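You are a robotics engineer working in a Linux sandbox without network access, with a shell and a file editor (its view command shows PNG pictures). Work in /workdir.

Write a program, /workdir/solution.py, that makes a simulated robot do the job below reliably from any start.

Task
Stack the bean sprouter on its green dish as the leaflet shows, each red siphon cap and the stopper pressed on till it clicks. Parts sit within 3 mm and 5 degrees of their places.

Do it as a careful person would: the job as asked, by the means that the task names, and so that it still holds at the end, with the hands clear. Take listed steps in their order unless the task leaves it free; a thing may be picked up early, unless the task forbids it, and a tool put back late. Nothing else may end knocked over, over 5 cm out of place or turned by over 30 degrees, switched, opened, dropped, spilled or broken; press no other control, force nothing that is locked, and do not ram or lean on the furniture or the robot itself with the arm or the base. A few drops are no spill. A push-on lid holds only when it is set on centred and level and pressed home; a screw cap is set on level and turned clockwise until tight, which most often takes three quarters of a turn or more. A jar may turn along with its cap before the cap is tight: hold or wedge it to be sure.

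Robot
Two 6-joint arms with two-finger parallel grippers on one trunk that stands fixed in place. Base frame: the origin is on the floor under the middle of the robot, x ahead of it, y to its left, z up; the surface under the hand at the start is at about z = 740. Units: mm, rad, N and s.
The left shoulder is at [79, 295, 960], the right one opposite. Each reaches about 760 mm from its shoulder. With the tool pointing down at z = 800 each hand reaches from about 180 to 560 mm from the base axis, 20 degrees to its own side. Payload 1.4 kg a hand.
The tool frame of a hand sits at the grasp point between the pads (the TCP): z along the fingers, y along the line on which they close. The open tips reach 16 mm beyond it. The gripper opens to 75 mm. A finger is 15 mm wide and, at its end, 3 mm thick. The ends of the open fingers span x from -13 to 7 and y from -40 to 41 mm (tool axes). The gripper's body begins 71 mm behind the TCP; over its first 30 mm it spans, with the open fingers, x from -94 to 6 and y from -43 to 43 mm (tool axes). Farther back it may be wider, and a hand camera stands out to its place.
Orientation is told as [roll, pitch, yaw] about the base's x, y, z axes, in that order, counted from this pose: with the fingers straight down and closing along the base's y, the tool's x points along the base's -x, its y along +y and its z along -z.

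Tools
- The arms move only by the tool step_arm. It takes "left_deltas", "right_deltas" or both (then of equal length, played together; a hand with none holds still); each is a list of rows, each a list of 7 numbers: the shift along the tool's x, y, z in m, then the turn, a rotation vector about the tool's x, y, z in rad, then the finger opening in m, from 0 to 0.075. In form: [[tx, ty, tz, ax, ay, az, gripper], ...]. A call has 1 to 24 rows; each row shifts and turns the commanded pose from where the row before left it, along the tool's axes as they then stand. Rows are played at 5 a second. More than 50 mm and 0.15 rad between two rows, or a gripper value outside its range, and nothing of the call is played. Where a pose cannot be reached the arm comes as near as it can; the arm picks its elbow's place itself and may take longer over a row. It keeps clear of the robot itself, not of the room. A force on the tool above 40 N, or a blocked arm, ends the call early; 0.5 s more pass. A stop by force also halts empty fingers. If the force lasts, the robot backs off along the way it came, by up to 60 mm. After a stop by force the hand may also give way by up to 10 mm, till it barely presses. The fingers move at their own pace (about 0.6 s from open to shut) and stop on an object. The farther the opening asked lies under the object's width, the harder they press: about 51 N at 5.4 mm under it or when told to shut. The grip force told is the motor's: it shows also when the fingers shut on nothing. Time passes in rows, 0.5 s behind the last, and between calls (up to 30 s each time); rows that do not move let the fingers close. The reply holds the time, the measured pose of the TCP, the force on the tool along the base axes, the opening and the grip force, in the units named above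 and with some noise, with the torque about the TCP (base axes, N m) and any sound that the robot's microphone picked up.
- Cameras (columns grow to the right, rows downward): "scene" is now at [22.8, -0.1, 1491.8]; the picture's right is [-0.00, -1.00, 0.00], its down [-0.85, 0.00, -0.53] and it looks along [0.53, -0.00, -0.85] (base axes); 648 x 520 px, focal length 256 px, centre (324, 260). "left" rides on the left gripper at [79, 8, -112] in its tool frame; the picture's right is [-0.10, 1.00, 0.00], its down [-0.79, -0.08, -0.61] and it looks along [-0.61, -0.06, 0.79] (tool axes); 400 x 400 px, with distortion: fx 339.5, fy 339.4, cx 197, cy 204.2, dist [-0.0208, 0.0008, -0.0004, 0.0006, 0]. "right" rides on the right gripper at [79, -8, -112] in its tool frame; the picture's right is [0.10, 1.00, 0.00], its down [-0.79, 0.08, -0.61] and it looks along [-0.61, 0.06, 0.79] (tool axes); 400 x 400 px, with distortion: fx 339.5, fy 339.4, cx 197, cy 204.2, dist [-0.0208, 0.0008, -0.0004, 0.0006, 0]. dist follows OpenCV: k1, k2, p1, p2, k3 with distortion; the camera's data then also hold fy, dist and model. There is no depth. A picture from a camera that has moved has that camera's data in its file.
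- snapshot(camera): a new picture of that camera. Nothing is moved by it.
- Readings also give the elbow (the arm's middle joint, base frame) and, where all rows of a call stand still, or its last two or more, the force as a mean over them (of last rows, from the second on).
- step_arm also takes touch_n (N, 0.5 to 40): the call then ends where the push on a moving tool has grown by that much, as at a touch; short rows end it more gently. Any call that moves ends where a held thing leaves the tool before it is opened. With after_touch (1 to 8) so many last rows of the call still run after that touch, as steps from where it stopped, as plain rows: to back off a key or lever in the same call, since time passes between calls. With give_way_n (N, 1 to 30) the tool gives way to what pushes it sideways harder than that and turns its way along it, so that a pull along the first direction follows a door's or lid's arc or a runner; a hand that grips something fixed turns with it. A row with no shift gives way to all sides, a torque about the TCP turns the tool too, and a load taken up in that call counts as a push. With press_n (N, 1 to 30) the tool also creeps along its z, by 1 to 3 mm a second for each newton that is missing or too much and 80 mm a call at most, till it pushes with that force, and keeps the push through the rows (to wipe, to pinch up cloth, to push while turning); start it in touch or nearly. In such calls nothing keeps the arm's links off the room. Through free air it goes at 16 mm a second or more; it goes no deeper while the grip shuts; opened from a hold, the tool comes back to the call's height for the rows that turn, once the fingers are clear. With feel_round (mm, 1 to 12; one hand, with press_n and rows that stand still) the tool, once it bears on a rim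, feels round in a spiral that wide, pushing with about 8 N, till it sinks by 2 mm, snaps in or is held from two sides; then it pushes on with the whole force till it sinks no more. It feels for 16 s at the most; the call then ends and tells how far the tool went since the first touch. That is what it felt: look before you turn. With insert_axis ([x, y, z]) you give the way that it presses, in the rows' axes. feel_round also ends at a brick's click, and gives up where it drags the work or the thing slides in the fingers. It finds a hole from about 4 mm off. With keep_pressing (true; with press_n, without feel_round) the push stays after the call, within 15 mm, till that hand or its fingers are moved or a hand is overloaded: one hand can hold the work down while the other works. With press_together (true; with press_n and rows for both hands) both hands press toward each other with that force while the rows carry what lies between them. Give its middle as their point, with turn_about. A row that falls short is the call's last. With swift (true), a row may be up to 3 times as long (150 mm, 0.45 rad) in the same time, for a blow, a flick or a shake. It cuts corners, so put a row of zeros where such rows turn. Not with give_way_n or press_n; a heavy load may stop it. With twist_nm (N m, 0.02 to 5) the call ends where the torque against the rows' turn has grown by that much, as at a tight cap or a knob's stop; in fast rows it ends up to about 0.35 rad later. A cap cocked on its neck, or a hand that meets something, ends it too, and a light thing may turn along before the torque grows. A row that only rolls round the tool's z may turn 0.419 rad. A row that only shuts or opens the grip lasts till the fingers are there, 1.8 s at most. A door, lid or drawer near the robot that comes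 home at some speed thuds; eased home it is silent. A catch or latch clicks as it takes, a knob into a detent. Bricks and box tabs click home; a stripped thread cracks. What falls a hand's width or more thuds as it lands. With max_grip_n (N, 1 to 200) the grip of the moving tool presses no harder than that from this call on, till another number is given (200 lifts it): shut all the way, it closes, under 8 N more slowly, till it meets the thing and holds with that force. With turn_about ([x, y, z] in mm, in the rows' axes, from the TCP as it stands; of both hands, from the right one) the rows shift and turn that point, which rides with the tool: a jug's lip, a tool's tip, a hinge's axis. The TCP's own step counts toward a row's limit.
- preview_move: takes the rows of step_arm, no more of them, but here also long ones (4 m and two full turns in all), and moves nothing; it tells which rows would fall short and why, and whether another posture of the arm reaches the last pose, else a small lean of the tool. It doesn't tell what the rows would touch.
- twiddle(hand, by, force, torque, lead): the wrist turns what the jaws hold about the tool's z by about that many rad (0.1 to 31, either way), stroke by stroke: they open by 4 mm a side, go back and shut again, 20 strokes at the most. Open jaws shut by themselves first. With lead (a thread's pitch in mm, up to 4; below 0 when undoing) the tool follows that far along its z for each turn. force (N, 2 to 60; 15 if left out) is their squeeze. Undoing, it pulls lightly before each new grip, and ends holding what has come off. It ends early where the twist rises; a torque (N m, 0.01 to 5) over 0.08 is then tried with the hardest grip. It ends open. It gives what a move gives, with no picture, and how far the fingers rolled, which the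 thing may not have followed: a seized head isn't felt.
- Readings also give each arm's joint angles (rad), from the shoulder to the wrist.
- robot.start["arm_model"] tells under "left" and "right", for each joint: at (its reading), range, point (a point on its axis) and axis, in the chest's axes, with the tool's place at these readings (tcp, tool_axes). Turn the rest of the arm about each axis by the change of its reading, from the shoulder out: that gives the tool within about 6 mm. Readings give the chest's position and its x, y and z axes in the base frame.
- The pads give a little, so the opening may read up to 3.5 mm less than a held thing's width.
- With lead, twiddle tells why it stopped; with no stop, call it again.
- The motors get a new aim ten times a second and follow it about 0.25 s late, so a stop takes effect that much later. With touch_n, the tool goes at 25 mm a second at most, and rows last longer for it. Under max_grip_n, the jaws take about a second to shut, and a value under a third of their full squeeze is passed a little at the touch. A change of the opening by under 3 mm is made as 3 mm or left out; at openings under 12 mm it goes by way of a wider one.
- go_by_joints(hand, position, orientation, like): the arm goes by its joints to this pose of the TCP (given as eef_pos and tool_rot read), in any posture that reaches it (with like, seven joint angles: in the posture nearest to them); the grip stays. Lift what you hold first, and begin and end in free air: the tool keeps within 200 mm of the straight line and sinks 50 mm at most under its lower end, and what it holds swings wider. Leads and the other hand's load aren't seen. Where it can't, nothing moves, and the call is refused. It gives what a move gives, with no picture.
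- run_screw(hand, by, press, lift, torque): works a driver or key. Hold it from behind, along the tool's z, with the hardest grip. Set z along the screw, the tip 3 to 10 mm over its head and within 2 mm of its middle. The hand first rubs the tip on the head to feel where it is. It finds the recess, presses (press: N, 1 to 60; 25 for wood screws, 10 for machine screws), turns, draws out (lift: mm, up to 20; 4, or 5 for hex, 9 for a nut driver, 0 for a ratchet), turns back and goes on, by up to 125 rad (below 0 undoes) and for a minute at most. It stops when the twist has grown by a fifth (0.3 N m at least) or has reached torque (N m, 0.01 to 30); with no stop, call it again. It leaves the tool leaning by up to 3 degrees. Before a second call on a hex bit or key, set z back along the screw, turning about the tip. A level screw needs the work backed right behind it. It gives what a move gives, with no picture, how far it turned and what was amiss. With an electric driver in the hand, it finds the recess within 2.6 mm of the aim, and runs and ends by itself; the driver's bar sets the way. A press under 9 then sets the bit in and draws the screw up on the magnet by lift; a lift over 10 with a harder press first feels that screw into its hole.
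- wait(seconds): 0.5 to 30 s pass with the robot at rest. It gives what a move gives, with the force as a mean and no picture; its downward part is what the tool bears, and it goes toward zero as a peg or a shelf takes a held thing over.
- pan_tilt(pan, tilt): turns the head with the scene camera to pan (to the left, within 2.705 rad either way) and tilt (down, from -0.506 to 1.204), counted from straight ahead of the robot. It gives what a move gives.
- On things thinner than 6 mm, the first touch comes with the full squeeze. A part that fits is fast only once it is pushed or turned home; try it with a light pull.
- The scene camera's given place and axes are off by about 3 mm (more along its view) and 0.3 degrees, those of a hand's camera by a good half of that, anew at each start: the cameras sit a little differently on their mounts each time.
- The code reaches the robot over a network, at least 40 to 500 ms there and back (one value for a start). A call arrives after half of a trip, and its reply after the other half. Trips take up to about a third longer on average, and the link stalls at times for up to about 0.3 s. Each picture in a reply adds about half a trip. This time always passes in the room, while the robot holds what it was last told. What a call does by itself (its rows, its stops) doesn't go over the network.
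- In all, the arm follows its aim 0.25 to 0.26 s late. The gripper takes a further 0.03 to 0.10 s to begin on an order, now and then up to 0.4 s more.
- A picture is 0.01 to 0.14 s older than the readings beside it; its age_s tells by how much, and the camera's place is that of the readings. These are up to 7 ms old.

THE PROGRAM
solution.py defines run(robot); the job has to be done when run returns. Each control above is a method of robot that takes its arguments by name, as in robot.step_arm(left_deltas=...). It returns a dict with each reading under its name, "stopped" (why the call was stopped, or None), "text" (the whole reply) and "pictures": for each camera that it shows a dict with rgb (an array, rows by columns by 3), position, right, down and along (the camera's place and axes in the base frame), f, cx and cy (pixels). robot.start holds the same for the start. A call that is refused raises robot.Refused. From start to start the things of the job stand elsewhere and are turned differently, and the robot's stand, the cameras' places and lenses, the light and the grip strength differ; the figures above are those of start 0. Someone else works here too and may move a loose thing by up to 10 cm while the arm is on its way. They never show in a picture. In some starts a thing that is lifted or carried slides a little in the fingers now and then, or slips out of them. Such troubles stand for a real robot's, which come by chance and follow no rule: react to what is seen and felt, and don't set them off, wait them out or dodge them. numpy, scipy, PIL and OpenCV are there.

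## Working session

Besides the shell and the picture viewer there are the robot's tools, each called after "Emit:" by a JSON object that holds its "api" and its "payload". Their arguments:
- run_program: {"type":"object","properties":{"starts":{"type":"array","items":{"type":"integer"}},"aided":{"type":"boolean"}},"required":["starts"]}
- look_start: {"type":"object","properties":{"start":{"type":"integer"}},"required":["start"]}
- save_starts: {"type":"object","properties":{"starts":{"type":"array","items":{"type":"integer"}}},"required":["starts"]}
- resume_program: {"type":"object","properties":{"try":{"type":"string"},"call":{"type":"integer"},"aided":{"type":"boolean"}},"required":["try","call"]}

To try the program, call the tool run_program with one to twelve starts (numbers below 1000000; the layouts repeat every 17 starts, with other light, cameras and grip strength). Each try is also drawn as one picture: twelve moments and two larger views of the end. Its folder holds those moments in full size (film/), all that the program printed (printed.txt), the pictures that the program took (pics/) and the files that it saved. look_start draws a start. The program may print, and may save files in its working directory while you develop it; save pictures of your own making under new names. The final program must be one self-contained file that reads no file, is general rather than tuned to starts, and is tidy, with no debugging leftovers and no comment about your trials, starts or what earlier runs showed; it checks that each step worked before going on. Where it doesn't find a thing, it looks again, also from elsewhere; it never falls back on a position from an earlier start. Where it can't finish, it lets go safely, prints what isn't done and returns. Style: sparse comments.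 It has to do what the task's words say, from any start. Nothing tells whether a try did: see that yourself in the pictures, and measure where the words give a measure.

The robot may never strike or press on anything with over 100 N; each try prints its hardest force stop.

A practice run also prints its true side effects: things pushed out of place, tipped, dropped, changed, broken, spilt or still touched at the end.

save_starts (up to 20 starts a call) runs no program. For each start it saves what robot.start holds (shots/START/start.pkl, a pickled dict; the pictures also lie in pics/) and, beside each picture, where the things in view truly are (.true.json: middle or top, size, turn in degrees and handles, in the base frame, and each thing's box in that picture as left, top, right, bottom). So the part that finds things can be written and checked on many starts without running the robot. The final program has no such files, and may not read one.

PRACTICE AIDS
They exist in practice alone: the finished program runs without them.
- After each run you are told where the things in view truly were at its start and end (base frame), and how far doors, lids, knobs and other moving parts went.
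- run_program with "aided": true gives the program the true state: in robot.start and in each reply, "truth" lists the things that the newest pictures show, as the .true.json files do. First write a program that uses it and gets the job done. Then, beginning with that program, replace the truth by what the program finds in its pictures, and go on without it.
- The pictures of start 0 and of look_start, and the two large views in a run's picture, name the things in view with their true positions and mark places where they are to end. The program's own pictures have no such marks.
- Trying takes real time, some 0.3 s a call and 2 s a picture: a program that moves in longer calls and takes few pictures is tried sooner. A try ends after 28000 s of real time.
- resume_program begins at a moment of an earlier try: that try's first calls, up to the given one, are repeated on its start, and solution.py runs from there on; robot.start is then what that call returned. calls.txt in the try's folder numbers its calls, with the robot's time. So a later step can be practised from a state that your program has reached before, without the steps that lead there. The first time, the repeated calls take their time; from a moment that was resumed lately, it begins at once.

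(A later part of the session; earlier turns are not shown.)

```bash
cd /workdir && wc -l src/*.py && cat src/a_geo.py src/c_arm.py
```

```text
  182 src/a_geo.py
  215 src/b_vis.py
  325 src/c_arm.py
  625 src/d_job.py
 1347 total
"""Stacks the bean sprouter on its dish. Units: mm, rad, N."""
import itertools
from contextlib import suppress
from copy import copy
from dataclasses import dataclass, field, replace
from functools import lru_cache

import cv2
import numpy as np
from scipy import ndimage
from scipy.spatial.transform import Rotation

TABLE = 740.0
UP = np.array([0.0, 0.0, 1.0])
FLAT = np.array([1.0, 1.0, 0.0])
DOWN_AXES = np.diag([-1.0, 1.0, -1.0])
COMPASS = np.array([[np.cos(angle), np.sin(angle), 0] for angle in np.arange(12) * np.pi / 6])


# Geometry

def norm(v):
    return np.linalg.norm(v, axis=-1)


def apart(a, b):
    return norm((a - b) * FLAT)


def unit(v):
    return v / np.maximum(norm(v), 1e-9)[..., None]


def turn(vector):
    return cv2.Rodrigues(np.asarray(vector, float))[0]


def turn_of(matrix):
    return Rotation.from_matrix(matrix).as_rotvec()


def angle_between(a, b):
    return np.arctan2(norm(np.cross(a, b)), a @ b)


def turn_between(a, b):
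    return turn(unit(np.cross(a, b)) * angle_between(a, b))


def angle_about(axis, a, b):
    return np.arctan2(np.linalg.det([axis, a, b]), a @ b - (axis @ a) * (axis @ b))


def leaning(yaw, pitch):
    """Tool axes with level jaws and the fingers leaning by pitch toward the heading yaw."""
    return turn(UP * yaw) @ turn([0, -pitch, 0]) @ DOWN_AXES


@dataclass(eq=False)
class Pose:
    pos: np.ndarray
    axes: np.ndarray

    def shifted(self, shift):
        return Pose(self.pos + shift, self.axes)

    def inverse(self):
        return Pose(-self.pos @ self.axes, self.axes.T)

    def carry(self, points):
        return self.pos + points @ self.axes.T


class Shape:
    """A solid of revolution, given by its section (radius, height) and the corners that show as lines."""

    def __init__(self, name, colour, section, creases=()):
        self.name, self.colour, self.creases = name, colour, creases
        self.section = np.array(section, float)
        self.radius, self.height = self.section.max(0)
        self.small = self.radius < 30
        self.contrast = 0.45 if colour == "red" else 0.7
        self.normals = unit((np.roll(self.section, -1, 0) - self.section)[:, ::-1] * [1, -1])
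        solid = np.zeros((250, 350), np.uint8)
        cv2.fillPoly(solid, [np.int32(np.round(5 * self.section)) + [0, 5]], 1)
        self.solid = cv2.erode(solid, np.ones((3, 3))) > 0


SPIGOT = [(59, 0), (61.5, 3), (61.5, 6.8), (66, 6.8)]
BOWL = [(0, 0), *SPIGOT, (66, 44), (64.1, 44), (62.6, 42), (62.6, 9)]
DISH = Shape("dish", "dull green", [(0, 0), (62, 0), (66, 6), (66, 40), (62.6, 40), (61.1, 38), (61.1, 4), (0, 4)], [3])
TRAY = Shape("tray", "white", [*BOWL, (5, 9), (5, 22), (3.5, 24), (1.7, 24), (1.7, 9), (0, 9)], [12])
CAPPED_TRAY = Shape("tray", "white", [*BOWL, (10.2, 9), (10.2, 27.7), (8.3, 30.3), (0, 30.3)])
LID = Shape("lid", "vivid green", [(9, 0), *SPIGOT, (66, 10.3), (18.1, 14), (16.1, 16), (16.1, 26), (10.7, 26),
                                   (9, 24)], [10])
CAP = Shape("siphon cap", "red", [(6.7, 0), (10.2, 0), (10.2, 20.7), (8.3, 23.3), (0, 23.3), (0, 19), (5.2, 19),
                                  (5.2, 1.5)], [1, 3, 7])
STOPPER = Shape("stopper", "white", [(0, 0), (7.1, 0), (8.6, 1.5), (8.6, 10), (13.2, 10), (13.2, 23), (12, 24.3),
                                     (0, 24.3)], [1, 4])


@dataclass(eq=False)
class Thing:
    """A part in its place. A sighting also tells the share of edges that match and the way it is least sure of."""
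    shape: Shape
    foot: np.ndarray
    axis: np.ndarray = field(default_factory=UP.copy)
    match: float = 0.0
    doubt: np.ndarray = field(default_factory=UP.copy)

    def at(self, height):
        return self.foot + self.axis * height

    @property
    def middle(self):
        return self.at(self.shape.height / 2)

    @property
    def tilt(self):
        return angle_between(self.axis, UP)

    @property
    def toppled(self):
        return self.tilt > 0.9

    @property
    def bottom(self):
        return self.foot[2] + (self.shape.section @ [-np.sin(self.tilt), self.axis[2]]).min()

    @property
    def top(self):
        return self.foot[2] + (self.shape.section @ [np.sin(self.tilt), self.axis[2]]).max()

    def shifted(self, shift):
        return replace(self, foot=self.foot + shift)

    def carried(self, pose):
        return replace(self, foot=pose.carry(self.foot), axis=pose.axes @ self.axis)

    def pointing(self, axis):
        return replace(self, foot=self.middle - axis * self.shape.height / 2, axis=axis)

    def hull(self):
        """Points round both ends of the cylinder that holds the thing."""
        angles = np.arange(24) * np.pi / 12
        ring = self.shape.radius * np.c_[np.cos(angles), np.sin(angles)] @ np.linalg.svd(self.axis[None])[2][1:]
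        return np.vstack([end + ring * k for end in (self.foot, self.at(self.shape.height)) for k in (0.4, 1)])

    def outline(self, eye, spacing):
        """Points and tangents of the contours that face an eye, hidden ones included."""
        section, normals = self.shape.section, self.shape.normals
        rise = self.axis @ (eye - self.foot)
        away, toward = norm(eye - self.at(rise)), unit(eye - self.at(rise))
        points, tangents = [], []
        for k, ((r, z), (next_r, next_z)) in enumerate(zip(section, np.roll(section, -1, 0))):
            if r == 0:
                continue
            before, after = normals[k - 1], normals[k]
            a = np.linspace(0, 2 * np.pi, max(16, int(2 * np.pi * r / spacing)), endpoint=False)
            sight = np.c_[away * np.cos(a) - r, np.full(len(a), rise - z)]
            faces = (sight @ before > 0).astype(int) + (sight @ after > 0)
            convex = before[0] * after[1] > before[1] * after[0]
            a = a[(faces == 1) & convex | (faces == 2) & (k in self.shape.creases)]
            points.append(np.c_[r * np.cos(a), r * np.sin(a), np.full(len(a), z)])
            tangents.append(np.c_[-np.sin(a), np.cos(a), np.zeros(len(a))])
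            if next_r == r and next_z - z > 5 and away > r:
                heights = np.arange(z + 0.5, next_z, spacing)[:, None]
                for side in (-1, 1):
                    points.append([r * r / away, side * r * np.sqrt(1 - (r / away) ** 2), 0] + heights * UP)
                    tangents.append(0 * heights + UP)
        frame = np.array([toward, np.cross(self.axis, toward), self.axis])
        return self.foot + np.vstack(points) @ frame, np.vstack(tangents) @ frame

    def hides(self, eye, points):
        rays, start = unit(eye - points), points - self.foot
        t = np.arange(0.4, 150, 0.8)
        z = (start @ self.axis)[:, None] + (rays @ self.axis)[:, None] * t
        rr = (start * start).sum(1)[:, None] + 2 * (start * rays).sum(1)[:, None] * t + t * t - z * z
        rows, columns = np.int32(5 * z + 5.5), np.int32(5 * np.sqrt(np.maximum(rr, 0)) + 0.5)
        return self.shape.solid[np.clip(rows, 0, 249), np.minimum(columns, 349)].any(1)


# Arms

JAW_ROOM = 24
JOINTS = [0, 1, 3, 4, 5, 6]
JOINT_STIFFNESS = np.array([80, 80, 80, 10, 10, 10]) * 1e3
FINGER = np.array([[-94, 24, -55], [-94, 3, -55], [-7.9, 0, 14.9], [6.6, 0.5, 16.9], [5.6, 3.2, 12],
                   [5.9, 7.3, -12.2], [6.7, 24.4, -55.2], [7, 27, -68]])
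WRIST = np.array([-44, 0, -240])
PALM = np.array(list(itertools.product((-94, -60, -27, 6), (-48, 0, 48), (-71, -110, -160, -220))), float)
CAMERA = np.array([(x, y, z) for x, z in ((78, -95), (92, -105), (108, -125), (35, -125)) for y in (-26, 0, 26)], float)


class Trouble(Exception):
    """A step did not work; it may be tried again."""


class Unseen(Trouble):
    """A picture does not show a thing where it was expected."""


def fingers(gap):
    """Points along the outline of each finger, in tool axes."""
    points = np.vstack([np.linspace(a, b, int(norm(b - a) / 9) + 2) for a, b in zip(FINGER, FINGER[1:])])
    return [(points + [0, gap / 2, 0]) * [1, side, 1] for side in (-1, 1)]


@lru_cache
def hand_points(gap):
    return np.vstack([*fingers(gap), PALM, CAMERA])


def column(thing):
    """The upright cylinder (x, y, radius, top) that holds a thing, with more berth the higher it stands."""
    radius = thing.shape.radius + 0.25 * thing.shape.height * np.sin(thing.tilt) + 0.06 * (thing.bottom - TABLE)
    return [*thing.middle[:2], radius, thing.top]


def relief(thing):
    """Columns for the wall or knob of a big part, for reaching what lies in or on it."""
    top = thing.foot[2] + thing.shape.height
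    if thing.shape is LID:
        return [[*thing.foot[:2], 16, top]]
    return [[*(thing.foot + turn(UP * a)[0] * 82)[:2], 20, top] for a in np.arange(32) * np.pi / 16]


def gaps(points, columns):
    """How far each point is beside and above each column."""
    columns = np.reshape(columns, (-1, 4))
    return norm(points[:, None, :2] - columns[:, :2]) - columns[:, 2], points[:, None, 2] - columns[:, 3]


def clearance(points, columns):
    return np.maximum(*gaps(points, columns)).min(initial=999)


def lift_over(points, columns, side, top):
    beside, above = gaps(points, columns)
    return (top - above[beside < side]).max(initial=0)


class Chain:
    """Closed-form kinematics of one arm, built from the robot's arm model."""

    def __init__(self, start, side):
        model, chest = start["arm_model"][side], np.array(start["chest position"])
        self.at = np.array(model["at"])[JOINTS]
        self.range = np.array(model["range"])[JOINTS]
        self.point = np.array(model["point"])[JOINTS] + chest
        self.axis = unit(np.array(model["axis"])[JOINTS])
        self.tool = Pose(np.array(model["tcp"]) + chest, turn(turn_of(np.array(model["tool_axes"]).T)))
        self.wrist = self.point[5] + self.axis[5] * (self.axis[5] @ (self.point[4] - self.point[5]))

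    def forward(self, q):
        rot, shift = np.eye(3), np.zeros(3)
        for point, axis, angle in zip(self.point, self.axis, q - self.at):
            step = turn(axis * angle)
            shift, rot = shift + rot @ (point - step @ point), rot @ step
        return Pose(rot @ self.tool.pos + shift, rot @ self.tool.axes)

    def inverse(self, pose):
        """Joint angles for a pose, and the reach that the arm has to spare there."""
        a, p = self.axis, self.point
        rot = pose.axes @ self.tool.axes.T
        wrist = pose.pos + rot @ (self.wrist - self.tool.pos)
        base = angle_about(a[0], self.wrist - p[0], wrist - p[0])
        back = turn(-a[0] * base)
        rot, wrist = back @ rot, p[0] + back @ (wrist - p[0])
        roll_axis = rot @ a[5]
        side = np.sign(np.linalg.det([a[1], a[4], a[5]]))
        swing = side * (np.arcsin(np.clip(a[1] @ roll_axis, -1, 1)) - np.arcsin(a[1] @ a[5]))
        swung = turn(a[4] * swing)
        pitch = angle_about(a[1], swung @ a[5], roll_axis)
        pitched = turn(a[1] * pitch)
        roll = angle_about(a[5], a[4], swung.T @ pitched.T @ rot @ a[4])
        span = wrist - pitched @ (self.wrist - p[3]) - p[1]
        upper, fore = p[2] - p[1], p[3] - p[2]
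        cosine = (span @ span - upper @ upper - fore @ fore) / (2 * norm(upper) * norm(fore))
        bent = angle_about(a[1], upper, fore)
        elbow = np.sign(bent) * np.arccos(np.clip(cosine, -1, 1)) - bent
        shoulder = angle_about(a[1], upper + turn(a[1] * elbow) @ fore, span)
        q = self.at + [base, shoulder, elbow, pitch - shoulder - elbow, swing, roll]
        q[5] = (q[5] + np.pi) % (2 * np.pi) - np.pi
        return q, norm(upper) + norm(fore) - norm(span)

    def slack(self, pose):
        """How well a pose is reached, in mm of reach or its like in joint travel; below 0 it is not."""
        q, spare = self.inverse(pose)
        travel = np.minimum(q - self.range[:, 0], self.range[:, 1] - q).min()
        return min(spare - 5, 200 * (travel - 0.03))

    def pushing(self, pose, force):
        """The pose to command so that the soft joints bear straight down on something at this pose."""
        q = self.inverse(pose)[0]
        levers = np.array([self.forward(q + step).pos[2] - self.forward(q).pos[2] for step in 1e-4 * np.eye(6)]) / 1e-4
        return self.forward(q - force * levers / JOINT_STIFFNESS)


class Arm:
    """One arm. Its readings are off by a bias and a lean, which it learns from looking at level things."""

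    def __init__(self, robot, side):
        self.robot, self.side, self.sign = robot, side, 1 if side == "left" else -1
        self.chain = Chain(robot.start, side)
        self.shoulder = self.chain.point[0] * FLAT
        self.bias, self.lean = np.zeros(3), np.zeros(3)
        self.held, self.clicked, self.registered, self.stopped = None, False, False, False
        self.read(robot.start)
        self.command, self.opening = self.reading, 75
        camera, tool = camera_pose(robot.start["pictures"][side]), self.reading.inverse()
        self.mount = Pose(tool.carry(camera.pos), tool.axes @ camera.axes)
        self.rest = Pose(np.array([250, 490 * self.sign, TABLE + 250]), leaning(0.8 * self.sign, 0.17))

    def read(self, reply):
        axes = Rotation.from_euler("xyz", reply[self.side + "_tool_rot"]).as_matrix() @ DOWN_AXES
        self.reading = Pose(np.array(reply[self.side + "_eef_pos"], float), axes)
        self.gap, self.joints = reply[self.side + "_finger_gap"], reply[self.side + "_joint angles"]
        self.force = np.array(reply[self.side + "_contact_force"])  #DBG

    def heading(self, pos):
        return np.arctan2(*(pos - self.shoulder)[1::-1])

    def outward(self, pos):
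        return unit(pos * FLAT - self.shoulder)

    def true(self, reading):
        lean = turn(UP * self.heading(reading.pos)) @ self.lean
        return Pose(reading.pos + self.bias, turn(lean) @ reading.axes)

    def as_read(self, pose):
        lean = turn(UP * self.heading(pose.pos - self.bias)) @ self.lean
        return Pose(pose.pos - self.bias, turn(-lean) @ pose.axes)

    @property
    def pose(self):
        return self.true(self.reading)

    @property
    def aim(self):
        return self.true(self.command)

    @property
    def load(self):
        return self.held.carried(self.pose)

    def register(self, seen, known):
        """Learns the errors of the readings from how a thing at a known place was seen."""
        pos, level = self.pose.pos, turn_between(seen.axis, known.axis)
        self.lean = self.lean + turn(-UP * self.heading(pos)) @ turn_of(level)
        self.bias = self.bias + known.foot - pos - level @ (seen.foot - pos)

    def body_room(self, pose):
        camera = pose.carry(self.mount.pos) - self.bias
        trunk = np.interp(camera[2], (900, 1000), (188, 165))
        return min(apart(camera, self.shoulder) - 135, camera[0] - trunk, pose.carry(WRIST)[0] - 140)

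    def slack(self, pose):
        return min(self.chain.slack(self.as_read(pose)), self.body_room(pose))

    def reachable(self, pose):
        """The pose, drawn in or out as far as needed to be in reach."""
        for _ in range(80):
            if self.slack(pose) >= 0:
                return pose
            pose = pose.shifted(self.outward(pose.pos) * (3 if self.body_room(pose) < 0 else -3))
        raise Trouble(f"a pose is out of the {self.side} arm's reach")

    def play(self, commands):
        rows = []
        for command in commands:
            shift, rot = self.command.inverse().carry(command.pos), self.command.axes.T @ command.axes
            rows.append([float(x) for x in (*shift / 1000, *turn_of(rot), self.opening / 1000)])
            self.command = command
        for first in range(0, len(rows), 24):
            reply = self.robot.step_arm(**{self.side + "_deltas": rows[first:first + 24]})
            self.read(reply)
            self.clicked |= any(line.startswith("heard") and "snap" in line for line in reply["text"].splitlines())
            stop = reply["stopped"] or "out of reach" in reply["text"] and "out of reach"
            if stop:
                self.command, self.stopped = self.reading, True
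            if self.held and self.gap < 2:
                self.held, stop = None, "the part has slipped out"
            if stop:
                raise Trouble(f"the {self.side} arm stopped: {stop}")

    def restate(self):
        """Rows only add to the commanded pose, which a stop has changed; this sets it outright."""
        angles = Rotation.from_matrix(self.command.axes @ DOWN_AXES).as_euler("xyz")
        with suppress(self.robot.Refused):
            self.read(self.robot.go_by_joints(hand=self.side, position=self.command.pos.tolist(),
                                              orientation=angles.tolist(), like=list(self.joints)))
            self.stopped = False

    def follow(self, poses, step=30.0, pause=0):
        """Moves through poses in straight lines, by so many mm a row, and pauses for some rows."""
        commands = [self.command]
        for pose in poses:
            start, end = commands[-1], self.as_read(pose)
            shift, swing = end.pos - start.pos, turn_of(end.axes @ start.axes.T)
            count = int(max(norm(shift) / step, norm(swing) / 0.13)) + 1
            for t in np.arange(1, count + 1) / count:
                commands.append(Pose(start.pos + t * shift, turn(t * swing) @ start.axes))
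        self.play(commands[1:] + commands[-1:] * pause)

    def nudge(self, shift, swing=(0, 0, 0), step=5.0):
        self.follow([self.reachable(Pose(self.aim.pos + shift, turn(swing) @ self.aim.axes))], step, pause=1)

    def settle(self, pos, within=1.2):
        """Works off what sag and friction leave between the tool and its goal; tells whether it got near."""
        for _ in range(4):
            if not within < norm(pos - self.pose.pos) < 10 * within:
                break
            self.nudge(np.clip(0.7 * (pos - self.pose.pos), -3.5 * within, 3.5 * within))
        return norm(pos - self.pose.pos) < 4

    def close_in(self, pose):
        """Comes straight down on a grip; tells whether the way was free."""
        self.follow([pose.shifted(UP * 36)], 8, pause=1)
        self.settle(pose.pos + UP * 36, 3)
        self.nudge(UP * (pose.pos - self.pose.pos + 2), step=8)
        return self.settle(pose.pos)

        self.opening = opening
        self.play([self.command] * 3)

    def lower(self, depth):
        """Lowers the hand by about some depth, until it rests lightly on something."""
        goal = self.chain.pushing(self.command.shifted(-UP * depth), 1.2)
        for _ in range(12):
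            self.follow([self.true(goal)], 3, pause=1)
            if self.reading.pos[2] - self.command.pos[2] > 6.5:
                return
            goal = self.chain.pushing(self.command.shifted(-UP), 0.5)
        raise Trouble(f"the {self.side} hand felt nothing under it")

    def release(self):
        """Takes the strain off, lets go and draws the hand up."""
        self.held = None
        self.follow([self.pose], 5, pause=1)
        self.set_grip(self.gap + JAW_ROOM)
        self.nudge(UP * 45, step=10)

    def press(self):
        """Bears down and eases off, harder each time, until a click is heard."""
        rest, self.clicked = self.reading, False
        for peak in (20, 25, 30):
            forces = [*np.linspace(3, peak, 13), peak, peak, *np.linspace(peak, 1.5, 9)]
            with suppress(Trouble):
                self.play([self.chain.pushing(rest, force) for force in forces])
            dbg("     press", peak, self.force, self.reading.pos - rest.pos, self.clicked)  #DBG
            if self.clicked:
                return
            if not self.held or norm(self.reading.pos - rest.pos) > 8:
                break
        raise Trouble("no click was heard")

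    def body(self, pose, gap):
        """Points on the hand, on what it holds and under the forearm."""
        points = pose.carry(np.vstack([hand_points(gap), *([self.held.hull()] if self.held else [])]))
        forearm = np.linspace(pose.carry(WRIST), self.chain.point[1], 16)[:10] - 40 * UP
        side = 35 * np.cross(UP, self.outward(pose.pos))
        return np.vstack([points, forearm - side, forearm + side])

    def travel(self, goal, columns):
        """Goes up, swings about the shoulder just clear of the columns, and comes down on the goal."""
        start, goal = self.aim, self.reachable(goal)
        gap, sag = max(self.gap, self.opening), UP * max(0, start.pos[2] - self.pose.pos[2])
        sweep = self.heading(goal.pos) - self.heading(start.pos)
        shift = turn(-UP * sweep) @ (goal.pos - self.shoulder) + self.shoulder - start.pos
        twist = self.chain.inverse(goal)[0][5] - self.chain.inverse(start)[0][5]
        twist = twist * self.chain.axis[5] @ self.chain.tool.axes
        swing = turn_of(turn(-UP * sweep) @ goal.axes @ turn(-twist) @ start.axes.T)
        path = []
        for t in np.linspace(0, 1, int(norm(self.body(goal, gap) - self.body(start, gap)).max() / 22) + 2):
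            about = turn(UP * sweep * t)
            path.append(Pose(self.shoulder + about @ (start.pos + t * shift - self.shoulder),
                             about @ turn(t * swing) @ start.axes @ turn(t * twist)))
        columns = [*columns, [0, 0, 9999, TABLE]]
        heights = np.array([pose.pos[2] + lift_over(self.body(pose, gap) - sag, columns, 35, 22) for pose in path])
        heights = np.minimum(np.maximum.accumulate(heights), np.maximum.accumulate(heights[::-1])[::-1])
        path = [self.reachable(pose.shifted(UP * (z - pose.pos[2]))) for pose, z in zip(path, heights)]
        self.follow([*path, goal], 30 if self.held else 45, pause=2)

    def look(self):
        picture = self.robot.snapshot(camera=self.side)["pictures"][self.side]
        camera, back = camera_pose(picture), self.mount.inverse()
        self.reading = Pose(camera.carry(back.pos), camera.axes @ back.axes)
        view = View(picture, Pose(self.pose.carry(self.mount.pos), self.pose.axes @ self.mount.axes))
        view.free[int(view.centre[1] + 0.29 * view.focal[1]):] = False
        for finger in fingers(self.gap):
            view.free &= ~view.cover(self.pose.carry(finger), 9)
        return view

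    def check_held(self, within, others=()):
        """Looks how the held thing now sits in the fingers, and gives the picture."""
        view, guess = self.look(), self.load
        free = view.free
        view.free = free | guess.shape.small
        thing = view.fit(view.search(guess, within, others), 0.02 if guess.shape.small else 0.05, others)
        view.free = free
        if thing.match > 0.6:
            self.held = thing.carried(self.pose.inverse())
        dbg("  held", thing.carried(self.pose.inverse()), "moved", norm(thing.middle - guess.middle), np.degrees(angle_between(thing.axis, guess.axis)), self.gap)  #DBG
        return view
```

```bash
cd /workdir && cat src/b_vis.py
```

```text
# Vision

CELL = 2.0
MAP = np.dstack(np.meshgrid(np.arange(160, 860, CELL), np.arange(-700, 660, CELL), 0.0, indexing="ij"))


def disc(radius):
    size = 2 * int(radius) + 1
    return cv2.getStructuringElement(cv2.MORPH_ELLIPSE, (size, size))


def ramp(value, low, high):
    return np.clip((value - low) / (high - low), 0, 1)


def camera_pose(picture):
    axes = np.array([picture["right"], picture["down"], picture["along"]]).T
    return Pose(np.array(picture["position"], float), turn(turn_of(axes)))


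class View:
    """A picture with its camera. Pixels that are not free are hidden by something and are left out."""

    def __init__(self, picture, camera):
        self.eye, self.axes = camera.pos, camera.axes
        self.focal = np.array([picture["f"], picture.get("fy", picture["f"])])
        self.centre = np.array([picture["cx"], picture["cy"]])
        self.dist = np.array(picture.get("dist", np.zeros(5)), float)
        r, g, b = cv2.split(cv2.GaussianBlur(np.float32(picture["rgb"]), (0, 0), 0.8))
        self.rgb = picture["rgb"]  #DBG
        total = r + g + b + 1
        self.tones = np.dstack([total / 3, 1.5 * (r - g), 1.5 * ((r + g) / 2 - b)])
        self.free = np.ones(r.shape, bool)
        purple, warm = (r - 2 * g + b) / total, (r - b) / total
        pale = (abs(purple) < 0.04) & (abs(warm) < 0.09) & (total > 1.25 * np.median(total))
        warm = warm - (np.median(warm[pale]) if pale.sum() > 100 else 0)
        green, vivid = ramp(-purple, 0.04, 0.08) * ramp((g - r) / total, -0.02, 0.02), ramp(-purple, 0.22, 0.32)
        self.colours = {
            "red": ramp(purple, 0.1, 0.26),
            "dull green": green * (1 - 0.35 * vivid),
            "vivid green": green * (0.65 + 0.35 * vivid),
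            "blue": ramp(-warm, 0.06, 0.14),
            "white": ramp(abs(purple), 0.07, 0.035) * ramp(abs(warm), 0.13, 0.05)
            * ramp(total / np.median(total), 0.55, 0.85)}

    def project(self, points):
        c = (points - self.eye) @ self.axes
        x, y = c[..., 0] / np.maximum(c[..., 2], 1), c[..., 1] / np.maximum(c[..., 2], 1)
        k1, k2, p1, p2, k3 = self.dist
        rr = np.minimum(x * x + y * y, 1.5)
        k = 1 + rr * (k1 + rr * (k2 + rr * k3))
        bent = [x * k + 2 * p1 * x * y + p2 * (rr + 2 * x * x), y * k + p1 * (rr + 2 * y * y) + 2 * p2 * x * y]
        return np.stack(bent, -1) * self.focal + self.centre

    def ray(self, pixel):
        xy = ((pixel - self.centre) / self.focal).reshape(1, 1, 2)
        return unit(self.axes @ np.append(cv2.undistortPoints(xy, np.eye(3), self.dist), 1))

    def at_height(self, point, z):
        """The point at a given height on the line of sight through another."""
        return self.eye + (point - self.eye) * (z - self.eye[2]) / (point - self.eye)[2]

    def scale(self, thing):
        return self.focal[0] / norm(thing.middle - self.eye)

    @staticmethod
    def sample(image, pixels):
        return cv2.remap(image, np.float32(pixels), None, cv2.INTER_LINEAR, borderMode=cv2.BORDER_REPLICATE)

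    def shows(self, pixels):
        size = np.array(self.free.shape[::-1])
        index = np.int32(np.round(np.clip(pixels, 0, size - 1)))
        return ((pixels > 3) & (pixels < size - 4)).all(-1) & self.free[index[..., 1], index[..., 0]]

    def cover(self, points, margin=0):
        """The pixels within the convex hull of some points."""
        mask = np.zeros(self.free.shape, np.uint8)
        pixels = np.int32(np.round(np.clip(self.project(points), -9999, 9999)))
        cv2.fillConvexPoly(mask, cv2.convexHull(pixels), 1)
        return cv2.dilate(mask, disc(margin)) > 0

    def silhouette(self, thing, margin=0):
        return self.cover(thing.outline(self.eye, 4)[0], margin)

    def without(self, things, margin=3.0):
        view = copy(self)
        for thing in things:
            view.free = view.free & ~self.silhouette(thing, 1 + margin * self.scale(thing))
        return view

    def tint(self, thing):
        """The share of a thing's silhouette that has its colour."""
        inside = self.silhouette(thing) & self.free
        return self.colours[thing.shape.colour][inside].sum() / (inside.sum() + 1)

    def spots(self, shape, floor=TABLE):
        """Places where a patch of the shape's colour and size stands out, the likeliest first."""
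        pixels = self.project(MAP + UP * (floor + shape.height / 2))
        seen = np.float32(self.shows(pixels))
        colour = self.sample(self.colours[shape.colour], pixels) * seen
        rim = shape.radius + 0.35 * shape.height
        kernels = [np.float32(disc(r / CELL)) for r in (shape.radius, rim, rim + 14)]
        sums, areas = ([cv2.filter2D(image, -1, k, borderType=cv2.BORDER_CONSTANT) for k in kernels]
                       for image in (colour, seen))
        score = (sums[0] / np.maximum(areas[0], 0.6 * kernels[0].sum())
                 - (sums[2] - sums[1]) / (areas[2] - areas[1] + 1) * (1.5 if shape.small else 0.7))
        found = []
        while score.max() > shape.contrast and len(found) < 6:
            place = MAP.reshape(-1, 3)[score.argmax()]
            found.append(Thing(shape, place + UP * floor, match=score.max()))
            score[norm(MAP - place) < 1.7 * shape.radius] = 0
        return found

    def contour(self, thing, spacing, others=()):
        """The visible contour of a thing: points, their pixels and the normals in the picture."""
        points, tangents = thing.outline(self.eye, spacing / self.scale(thing))
        for other in (thing, *others):
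            keep = ~other.hides(self.eye, points)
            points, tangents = points[keep], tangents[keep]
        pixels = self.project(points)
        return points, pixels, unit(self.project(points + 0.2 * tangents) - pixels)[:, ::-1] * [1, -1]

    def search(self, thing, within, others=()):
        """Shifts a thing across the picture, by some mm at most, to where edges and colour match best."""
        small, reach = thing.shape.small, int(within * self.scale(thing)) + 1
        _, pixels, normals = self.contour(thing, 2 if small else 4, others)
        near = (abs(pixels - self.centre) < self.centre + reach).all(1)
        if not near.any():
            return thing
        pixels, normals = np.int32(np.round(pixels[near])), normals[near]
        bins = np.int32(np.round(np.arctan2(normals[:, 1], normals[:, 0]) / np.pi * 12)) % 12
        window = np.dstack(np.meshgrid(*map(np.arange, pixels.min(0) - reach, pixels.max(0) + reach + 1)))
        tones = cv2.GaussianBlur(self.sample(self.tones, window), (0, 0), 1)
        gx, gy = cv2.Sobel(tones, cv2.CV_32F, 1, 0) / 8, cv2.Sobel(tones, cv2.CV_32F, 0, 1) / 8
        strength = np.hypot(norm(gx), norm(gy)) + 1e-3
        weight = (0.2 + cv2.dilate(self.sample(self.colours[thing.shape.colour], window), disc(3))) * self.shows(window)
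        score = np.zeros((2 * reach + 1, 2 * reach + 1))
        for k in range(12):
            across = norm(gx * np.cos(k * np.pi / 12) + gy * np.sin(k * np.pi / 12))
            edge = np.float32((across / strength) ** 12 * across / (across + 6) * weight)
            edge = cv2.GaussianBlur(cv2.dilate(edge, disc(1)), (0, 0), 1 if small else 1.5)
            for x, y in pixels[bins == k] - pixels.min(0):
                score += edge[y:y + 2 * reach + 1, x:x + 2 * reach + 1]
        shift = np.array(np.unravel_index(score.argmax(), score.shape))[::-1] - reach
        swing = turn_between(thing.middle - self.eye, self.ray(self.project(thing.middle) + shift))
        return thing.shifted(self.eye + swing @ (thing.middle - self.eye) - thing.middle)

    def edges(self, pixels, normals, reach):
        """How far along each normal the nearest clear edge lies, and how clear it is."""
        steps = np.arange(-reach - 1, reach + 1.01, 0.5)
        line = pixels[:, None] + normals[:, None] * steps[:, None]
        tones = self.sample(self.tones, line)
        slope = norm(tones[:, 2:] - tones[:, :-2]) * self.shows(line[:, 1:-1])
        a, b, c, steps = slope[:, :-2], slope[:, 1:-1], slope[:, 2:], steps[2:-2]
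        peak = (b >= a) & (b > c) & (a > 0) & (c > 0)
        best = np.arange(len(pixels)), (np.sqrt(b) * peak * np.exp(-(steps / reach) ** 2)).argmax(1)
        a, b, c, peak = a[best], b[best], c[best], peak[best]
        offsets = steps[best[1]] + peak * 0.25 * (a - c) / np.minimum(a - 2 * b + c, -1e-6)
        return offsets, peak * b * b / (b * b + 64) * self.shows(pixels)

    def fit(self, guess, tilt, others=(), slide=20.0, reach=None):
        """Fits a thing's contour to the edges; tilt and slide tell how far off the guess may be."""
        thing, prior = guess, np.repeat([slide, tilt], [3, 2]) ** -2.0
        for span in np.round(np.geomspace(reach or (5 if guess.shape.small else 9), 1.6, 7)):
            points, pixels, normals = self.contour(thing, 1.5 if thing.shape.small else 3, others)
            shown = self.shows(pixels).sum()
            if shown < 15:
                return replace(guess, match=0.0)
            offsets, clear = self.edges(pixels, normals, span)
            hinges = np.linalg.svd(thing.axis[None])[2][1:]
            motions = [*np.eye(3), *(np.cross(hinge, points - thing.foot) for hinge in hinges)]
            slopes = np.array([((self.project(points + 1e-3 * m) - pixels) * normals).sum(1) for m in motions]).T * 1e3
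            back = np.r_[guess.foot - thing.foot, hinges @ np.cross(thing.axis, guess.axis)]
            step = np.zeros(5)
            for share in (1, 0.5, 0.3, 0.25):
                weights = clear / (1 + ((offsets - slopes @ step) / (share * span)) ** 2) ** 2 / (0.5 * span) ** 2
                step = np.linalg.solve(slopes.T * weights @ slopes + np.diag(prior),
                                       slopes.T * weights @ offsets + prior * back)
            hits = (abs(offsets - slopes @ step) < 1) & (clear > 0.2)
            doubt = np.linalg.eigh(slopes[hits, :3].T @ slopes[hits, :3])[1][:, 0]
            thing = Thing(thing.shape, thing.foot + step[:3], turn(step[3:] @ hinges) @ thing.axis,
                          hits.sum() / max(shown, 0.3 * len(pixels)), doubt)
        dbg_fit(self, thing, pixels + normals * (slopes @ step)[:, None], hits)  #DBG
        return thing

    def locate(self, guess, within, tilt, others=()):
        """The thing near a guess, or None where the picture does not show it."""
        thing = self.fit(self.search(guess, within, others), tilt, others)
        return thing if thing.match > 0.35 and self.tint(thing) > 0.25 else None

    def support(self, thing):
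        """How much of the picture speaks for a sighting. Of a cap's ends, just the open one looks dark."""
        facing = thing.axis @ unit(self.eye - thing.middle)
        if thing.shape is CAP and abs(facing) > 0.35:
            end = self.project(thing.at(CAP.height * (facing > 0)))
            light = self.sample(self.tones, end[None, None])[0, 0, 0] / np.median(self.tones[self.silhouette(thing), 0])
            if light < 0.45 if facing > 0 else light > 0.8:
                return -np.inf
        return (thing.match - 0.5) * self.shows(self.contour(thing, 1.5)[1]).sum()

    def examine(self, guess, within):
        """Like locate, for a thing that may have tilted or toppled."""
        if guess.shape.small:
            found = [self.locate(guess.pointing(axis), within, 0.01) for axis in (UP, -UP)]
            axes = [*COMPASS, *unit(COMPASS + 0.55 * UP)] if guess.shape is STOPPER else COMPASS
        else:
            found = [self.locate(guess, within, 0.05)]
            axes = unit(UP + np.vstack([0.15 * COMPASS, 0.37 * COMPASS]))
        bar = max((thing.match + 0.12 for thing in found if thing), default=0.55)
        if bar < 0.88:
            tilted = [self.locate(guess.pointing(axis), within, 0.15) for axis in axes]
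            found += [thing for thing in tilted if thing and thing.match > bar]
        return max(filter(None, found), default=None,
                   key=lambda thing: self.support(thing) * (1.25 if thing.axis @ guess.axis > 0.9 else 1))
```

```bash
cd /workdir && sed -n 1,330p src/d_job.py
```

```text
# The job

ORDER = [TRAY, CAP, TRAY, CAP, TRAY, CAP, LID, STOPPER]
LID_LEVEL = 145
PIPE_HEIGHT = 24
GRIP_HEIGHT = {DISH: 32, TRAY: 36, LID: 34.5, CAP: 26.5, STOPPER: 34}
GRIP_RADIUS = {DISH: 64, TRAY: 64.5, LID: 0, CAP: 0, STOPPER: 0}
GRIP_WIDTH = {DISH: 4.6, TRAY: 4.4, LID: 31.7, CAP: 19.7, STOPPER: 25}
FIT_DEPTH = {TRAY: 6.8, LID: 6.8, CAP: 17, STOPPER: 10}


@dataclass(eq=False)
class Grasp:
    """How an arm takes a thing, and the spin of the hand from facing outward when it puts it down."""
    arm: Arm
    yaw: float
    pitch: float
    cost: float
    spin: float = 0.0
    room: float = JAW_ROOM

    def on(self, thing):
        shape, axes, back = thing.shape, leaning(self.yaw, self.pitch), 12 * np.sin(self.pitch)
        if thing.toppled and shape.small:
            under = thing.at(0.7 * shape.height) * FLAT + UP * thing.bottom
            return Pose(under + turn(UP * self.yaw) @ [-back, 0, 23], axes)
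        reach = turn(UP * self.yaw) @ [-back, self.arm.sign * GRIP_RADIUS[shape], GRIP_HEIGHT[shape]]
        tilt = turn_between(UP, thing.axis)
        return Pose(thing.foot + tilt @ reach, tilt @ axes)


def strain(arm, pose, opening, columns, rise):
    """What it costs to grip or let go at a pose and to rise from it; infinite where that cannot be done."""
    slack = min(arm.slack(pose), arm.slack(pose.shifted(UP * rise)))
    if slack < 2 or angle_between(pose.axes[:, 2], -UP) > 1:
        return np.inf
    room = clearance(arm.body(pose, opening), columns)
    return np.inf if room < 1 else (max(0, 25 - slack) / 10) ** 2 + (max(0, 18 - room) / 5) ** 2


def levelling(axis):
    """Tool axes that bring an axis in the hand as near upright as a hand on the table can."""
    swing = turn_of(turn_between(DOWN_AXES @ axis, UP))
    return turn(np.clip(swing, [-0.25, -0.87, 0], [0.25, 0.61, 0])) @ DOWN_AXES


def placing(arm, held, place, spin=0.0):
    """The tool pose that stands a held thing on a place."""
    pos, level = place, levelling(held.axis)
    for _ in range(3):
        axes = turn(UP * (arm.heading(pos) + spin)) @ level
        thing = held.carried(Pose(np.zeros(3), axes))
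        pos = place - thing.middle * FLAT - UP * thing.bottom
    return Pose(pos, axes)


def seat_on(under, shape):
    mouth = PIPE_HEIGHT if shape is CAP else under.shape.height
    return Thing(shape, under.at(mouth - FIT_DEPTH[shape]))


def viewpoint(arm, point, distance, axes):
    """The pose from which the hand's camera has a point in the clear part of its picture."""
    return Pose(point - axes @ arm.mount.carry(distance * unit(np.array([0, -0.24, 1]))), axes)


def crossing(first, second):
    """A sighting, corrected by a second one from another side."""
    weights = [np.eye(3) - 0.98 * np.outer(thing.doubt, thing.doubt) for thing in (first, second)]
    shift = np.linalg.solve(sum(weights), weights[1] @ (second.foot - first.foot))
    return first.shifted(shift) if norm(shift) < 10 else first


def astray(thing):
    return thing.tilt > 0.1 or thing.bottom > TABLE + 20


class Bench:
    """What stands where on the table, and what the arms can do about it."""

    def __init__(self, robot):
        self.robot = robot
        self.arms = [Arm(robot, "left"), Arm(robot, "right")]
        self.todo = list(ORDER)
        self.stack, self.loose, self.clutter = [], [], []
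        self.ground, self.misses, self.bad_grasps = [], [], []
        self.scene = None

    def other(self, arm):
        return self.arms[arm is self.arms[0]]

    def columns(self, without=None):
        return [column(t) for t in self.loose + self.stack if t is not without] + self.clutter

    def obstacles(self, thing):
        """The columns round a thing; of a big part that carries it, only what stands up beside it."""
        columns = list(self.clutter)
        for t in self.loose + self.stack:
            if t is thing:
                continue
            if t.shape.small or apart(t.middle, thing.middle) > t.shape.radius:
                columns.append(column(t))
            elif thing.shape.small:
                columns += relief(t)
        return columns

    def park(self, *arms):
        for arm in arms:
            if norm(arm.aim.pos - arm.rest.pos) > 40:
                arm.travel(arm.rest, self.columns())
            if arm.stopped and not arm.held:
                arm.restate()

    def overview(self):
        picture = self.robot.snapshot(camera="scene")["pictures"]["scene"]
        self.scene = View(picture, camera_pose(picture))
        return self.scene

    def survey(self):
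        """Finds the stack and all loose parts, with the hands' cameras where the head's does not show them."""
        self.park(*self.arms)
        view = self.overview()
        before = self.stack[:1]
        at_large = self.missing() + [t.shape for t in self.loose if astray(t)]
        if len(self.stack) < 2 or all(shape.small for shape in at_large):
            self.find_stack(view)
        if before and apart(before[0].foot, self.stack[0].foot) > 10:
            for arm in self.arms:
                arm.registered = False
        tilted, self.loose = [t for t in self.loose if t.tilt > 0.1], []
        for shape in (LID, TRAY, CAP, STOPPER):
            for thing in self.detect(view, shape, self.todo.count(shape)):
                known = [t for t in tilted if t.shape is shape and apart(t.middle, thing.middle) < 20]
                self.loose.append(known[0] if known else thing)
        self.clutter = self.things_on_mat(view)
        if self.missing():
            self.look_around()
        dbg("survey", *self.stack[:1], "|", *self.loose, len(self.clutter))  #DBG
        if not self.stack:
            raise Trouble("the dish is not in sight")

    def missing(self):
        shapes = [t.shape for t in self.loose]
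        wanted = [shape for shape in (LID, TRAY, CAP, STOPPER) if shapes.count(shape) < self.todo.count(shape)]
        return wanted if self.stack else [DISH, *wanted]

    def find_stack(self, view):
        if len(self.stack) < 2:
            known, self.stack = self.stack, []
            self.stack = self.detect(view, DISH, 1) or known
            return
        top = self.stack[-1]
        for within in (10, 115):
            clear = view.without(self.loose)
            seen = clear.fit(clear.search(top, within), 0.01, slide=5, reach=3)
            shift = view.at_height(seen.middle, top.middle[2]) - top.middle
            dbg("  stack", within, seen.match, shift)  #DBG
            if seen.match > 0.5 and view.tint(seen) > 0.5:
                self.stack = [t.shifted(shift * (norm(shift) > 12)) for t in self.stack]
                return

    def candidates(self, view, shape):
        """Spots that may be a part not yet found. Red is sought within the loose parts, too."""
        clear = view.without(self.stack + [t for t in self.loose if shape is not CAP or t.shape.small])
        spots = clear.spots(shape)
        for spot in spots:
            spot.match -= 0.1 * sum(t.shape is shape and apart(t.middle, spot.middle) < 15 for t in self.misses)
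        return sorted((s for s in spots if s.match > shape.contrast), key=lambda s: -s.match)

    def detect(self, view, shape, count):
        found = []
        for spot in self.candidates(view, shape) if count else []:
            seen = spot if shape.small else view.fit(view.search(spot, 14), 0.02, slide=5, reach=3)
            thing = spot.shifted(view.at_height(seen.middle, spot.middle[2]) - spot.middle)
            if (shape.small or spot.match * seen.match > 0.55) and len(found) < count:
                found.append(thing)
        return found

    def things_on_mat(self, view):
        pixels = view.project(MAP + UP * TABLE)
        mat = ndimage.binary_opening(view.sample(view.colours["blue"], pixels) > 0.5, iterations=4)
        hull = np.zeros(mat.shape, np.uint8)
        if mat.any():
            cv2.fillConvexPoly(hull, cv2.convexHull(cv2.findNonZero(np.uint8(mat))), 1)
        taken = (hull > 0) & ~mat & view.without(self.stack + self.loose).shows(pixels)
        taken = ndimage.binary_opening(taken, iterations=5)
        return [[x, y, 10, TABLE + 80] for x, y, _ in MAP[::8, ::8][taken[::8, ::8]]]

    def look_around(self):
        dbg("LOOK AROUND", [s.name for s in self.missing()])  #DBG
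        for arm in self.arms:
            arm.opening = 75
            if self.stack and self.missing():
                self.look_at_stack(arm)
            for heading in np.radians([-60, -30, 0]) * arm.sign:
                if self.missing():
                    pos = arm.shoulder + turn(UP * heading) @ [330, 0, TABLE + 240]
                    arm.travel(Pose(pos, leaning(heading, 0.1)), self.columns())
                    self.look_on_table(arm.look())
            self.park(arm)

    def look_on_table(self, view):
        for shape in self.missing():
            for spot in self.candidates(view, shape):
                thing = shape in self.missing() and view.examine(spot, 25)
                dbg("   try", spot, thing)  #DBG
                if thing and thing.match > 0.55 and (shape.small or abs(thing.bottom - TABLE - 15) < 35):
                    if shape.small:
                        thing = thing.shifted(view.at_height(thing.middle, spot.middle[2]) - thing.middle)
                    if all(t.shape is not shape or apart(t.middle, thing.middle) > 25 for t in self.loose + self.stack):
                        (self.stack if shape is DISH else self.loose).append(thing)

    def look_at_stack(self, arm):
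        """Looks for missing parts that lie in the stack, perch on it or lean against it."""
        dish, top = self.stack[0], self.stack[-1]
        poses = [viewpoint(arm, top.middle, 290, leaning(arm.heading(top.foot), pitch)) for pitch in (0.1, 0.25, 0.4)]
        arm.travel(max(poses, key=lambda pose: min(arm.slack(pose), 3)), self.columns())
        view = arm.look()
        for shape in self.missing():
            if shape.small:
                spots = [s for s in view.spots(shape, top.foot[2] + 8) if apart(s.foot, top.foot) < top.shape.radius]
                spots = [s for s in spots if top.shape is not CAPPED_TRAY or apart(s.foot, top.foot) > 15]
                things = [view.examine(s, 15) for s in spots]
            else:
                things = [view.examine(seat_on(top, shape), 60)]
            things = [t for t in things if t and t.match > 0.55 and t.middle[2] > top.foot[2] + 35 * (not shape.small)]
            for out in COMPASS if shape is LID else []:
                thing = view.locate(Thing(LID, dish.at(LID.radius) + 72 * out, unit(out + UP / 7)), 25, 0.2, self.stack)
                things += [thing] if thing and thing.match > 0.7 else []
            dbg("   on stack", *things)  #DBG
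            self.loose += sorted(things, key=view.support)[-1:]

    def best_grasp(self, thing, place, columns, limit=np.inf):
        """The easiest grasp from which a thing can also be stood on a place, or None."""
        pitches = np.radians(np.arange(-35, 51, 5) if place[2] == TABLE else np.arange(0, 46, 5))
        options = []
        for arm in self.arms:
            heading = arm.heading(thing.foot)
            twists = np.radians(np.arange(-100, 101, 10))
            if abs(thing.axis[2]) < 0.6:
                twists = (np.arctan2(*thing.axis[1::-1]) - heading + np.arange(4) * np.pi / 2) % (2 * np.pi) - np.pi
            tried = [g for g, pos in self.bad_grasps if g.arm is arm and apart(pos, thing.middle) < 25]
            for twist, pitch in itertools.product(twists, pitches):
                yaw = heading + twist
                cost = twist ** 2 + (4 * pitch - 1) ** 2 + apart(thing.foot, arm.shoulder) / 1000
                cost += 3 * sum(abs(g.yaw - yaw) < 0.3 and abs(g.pitch - pitch) < 0.15 for g in tried)
                grasp = Grasp(arm, yaw, pitch, cost)
                options.append(grasp)
                if thing.toppled:
                    axis = thing.axis @ grasp.on(thing).axes
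                    grasp.cost += 30 * angle_between(levelling(axis) @ axis, UP)
                    options += [replace(grasp, spin=spin, cost=grasp.cost + 1.5) for spin in (-1.5, 1.5)]
        options += [replace(grasp, room=10, cost=grasp.cost + 6) for grasp in options]
        width = GRIP_WIDTH[thing.shape]
        best, around = None, [c for c in columns if norm(c[:2] - place[:2]) > 20 and c[3] > place[2] + 5]
        for grasp in sorted(options, key=lambda g: g.cost):
            if grasp.cost >= limit:
                break
            pose = grasp.on(thing)
            grasp.cost += strain(grasp.arm, pose, width + grasp.room, columns, 70)
            if grasp.cost < limit:
                end = placing(grasp.arm, thing.carried(pose.inverse()), place, grasp.spin)
                grasp.cost += strain(grasp.arm, end, width + JAW_ROOM, around, 40)
            if grasp.cost < limit:
                best, limit = grasp, grasp.cost
        return best

    def free_places(self, room, columns):
        """Places amid those where parts have stood, and so on the table, that are clear of the columns."""
        self.ground += [t.foot[:2] for t in self.loose + self.stack]
        span = cv2.convexHull(np.float32(self.ground))
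        places = MAP[::6, ::6].reshape(-1, 3) + UP * TABLE
        places = places[[cv2.pointPolygonTest(span, tuple(p[:2]), False) > 0 for p in places]]
        return places[gaps(places, columns)[0].min(1, initial=999) > room]

    def blocked(self, thing, site):
        """Whether a full stack at the site would crowd a small part, hide it or keep the hands from it."""
        away, tower = apart(thing.foot, site), column(Thing(LID, site + UP * LID_LEVEL))
        if away > 300 or not thing.shape.small:
            return False
        if away < DISH.radius + 35 or clearance(np.linspace(thing.middle, self.scene.eye, 60), [tower]) < 18:
            return True
        columns = [column(t) for t in self.loose if t is not thing and t.shape.small]
        unhindered = self.best_grasp(thing, site + UP * 120, columns)
        limit = max(4.2, unhindered.cost + 1 if unhindered else 0)
        return not self.best_grasp(thing, site + UP * 120, [*columns, tower], limit)

    def choose_site(self):
        """Where both arms can build with ease, and the small parts that have to make way for that."""
        dish = self.stack[0].foot
        sites = self.free_places(DISH.radius + 28, [column(t) for t in self.loose if not t.shape.small] + self.clutter)
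        sites = np.vstack([dish, sites[apart(sites, dish) > 30]])
        reach = np.array([apart(sites, arm.shoulder) for arm in self.arms])
        costs = (np.maximum(0, reach.max(0) - 485) / 35) ** 2 + (np.maximum(0, 460 - reach.min(0)) / 22) ** 2
        costs[1:] += 2 + apart(sites[1:], dish) / 300
        least = costs + sum(1.5 * (apart(sites, t.foot) < DISH.radius + 35) for t in self.loose)
        best = np.inf, dish, []
        for k in np.argsort(least)[:40]:
            if least[k] < best[0]:
                way = [t for t in self.loose if self.blocked(t, sites[k])]
                best = min(best, (costs[k] + 1.5 * len(way), sites[k], way), key=lambda b: b[0])
        dbg("site", best[0], best[1], *best[2])  #DBG
        return best[1:]

    def spare_places(self, thing, site):
        """Handy places where a thing is out of the way of a stack at the site, the nearest first."""
        radius = thing.shape.radius
        places = self.free_places(radius + (32 if thing.shape.small else 15), self.columns(thing))
        places = places[apart(places, site) > DISH.radius + radius + (50 if thing.shape.small else 15)]
        reach = np.min([apart(places, arm.shoulder) for arm in self.arms], 0)
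        cramped = np.maximum(0, 250 - apart(places, site)) * thing.toppled
        places = places[np.argsort(apart(places, thing.foot) + 2 * abs(reach - 400) + 3 * cramped)][:300:4]
        return (place for place in places if not self.blocked(Thing(thing.shape, place), site))


class Job(Bench):
    def __init__(self, robot):
        super().__init__(robot)
        self.frame = self.origin = None
        self.dish_moves = 0

    def pick(self, thing, grasp):
        """Homes in on a thing by the hand's camera, grips it and lifts it."""
        arm, shape, seen = grasp.arm, thing.shape, thing
        dbg("PICK", thing, arm.side, np.degrees([grasp.yaw - arm.heading(thing.foot), grasp.pitch, grasp.spin]), grasp.cost)  #DBG
        self.bad_grasps.append((grasp, thing.middle))
        arm.opening = GRIP_WIDTH[shape] + grasp.room
        for back, rise, within in ((35, 65, 30), (6, 42, 10)):
            columns = [*self.columns(thing), column(seen)]
```

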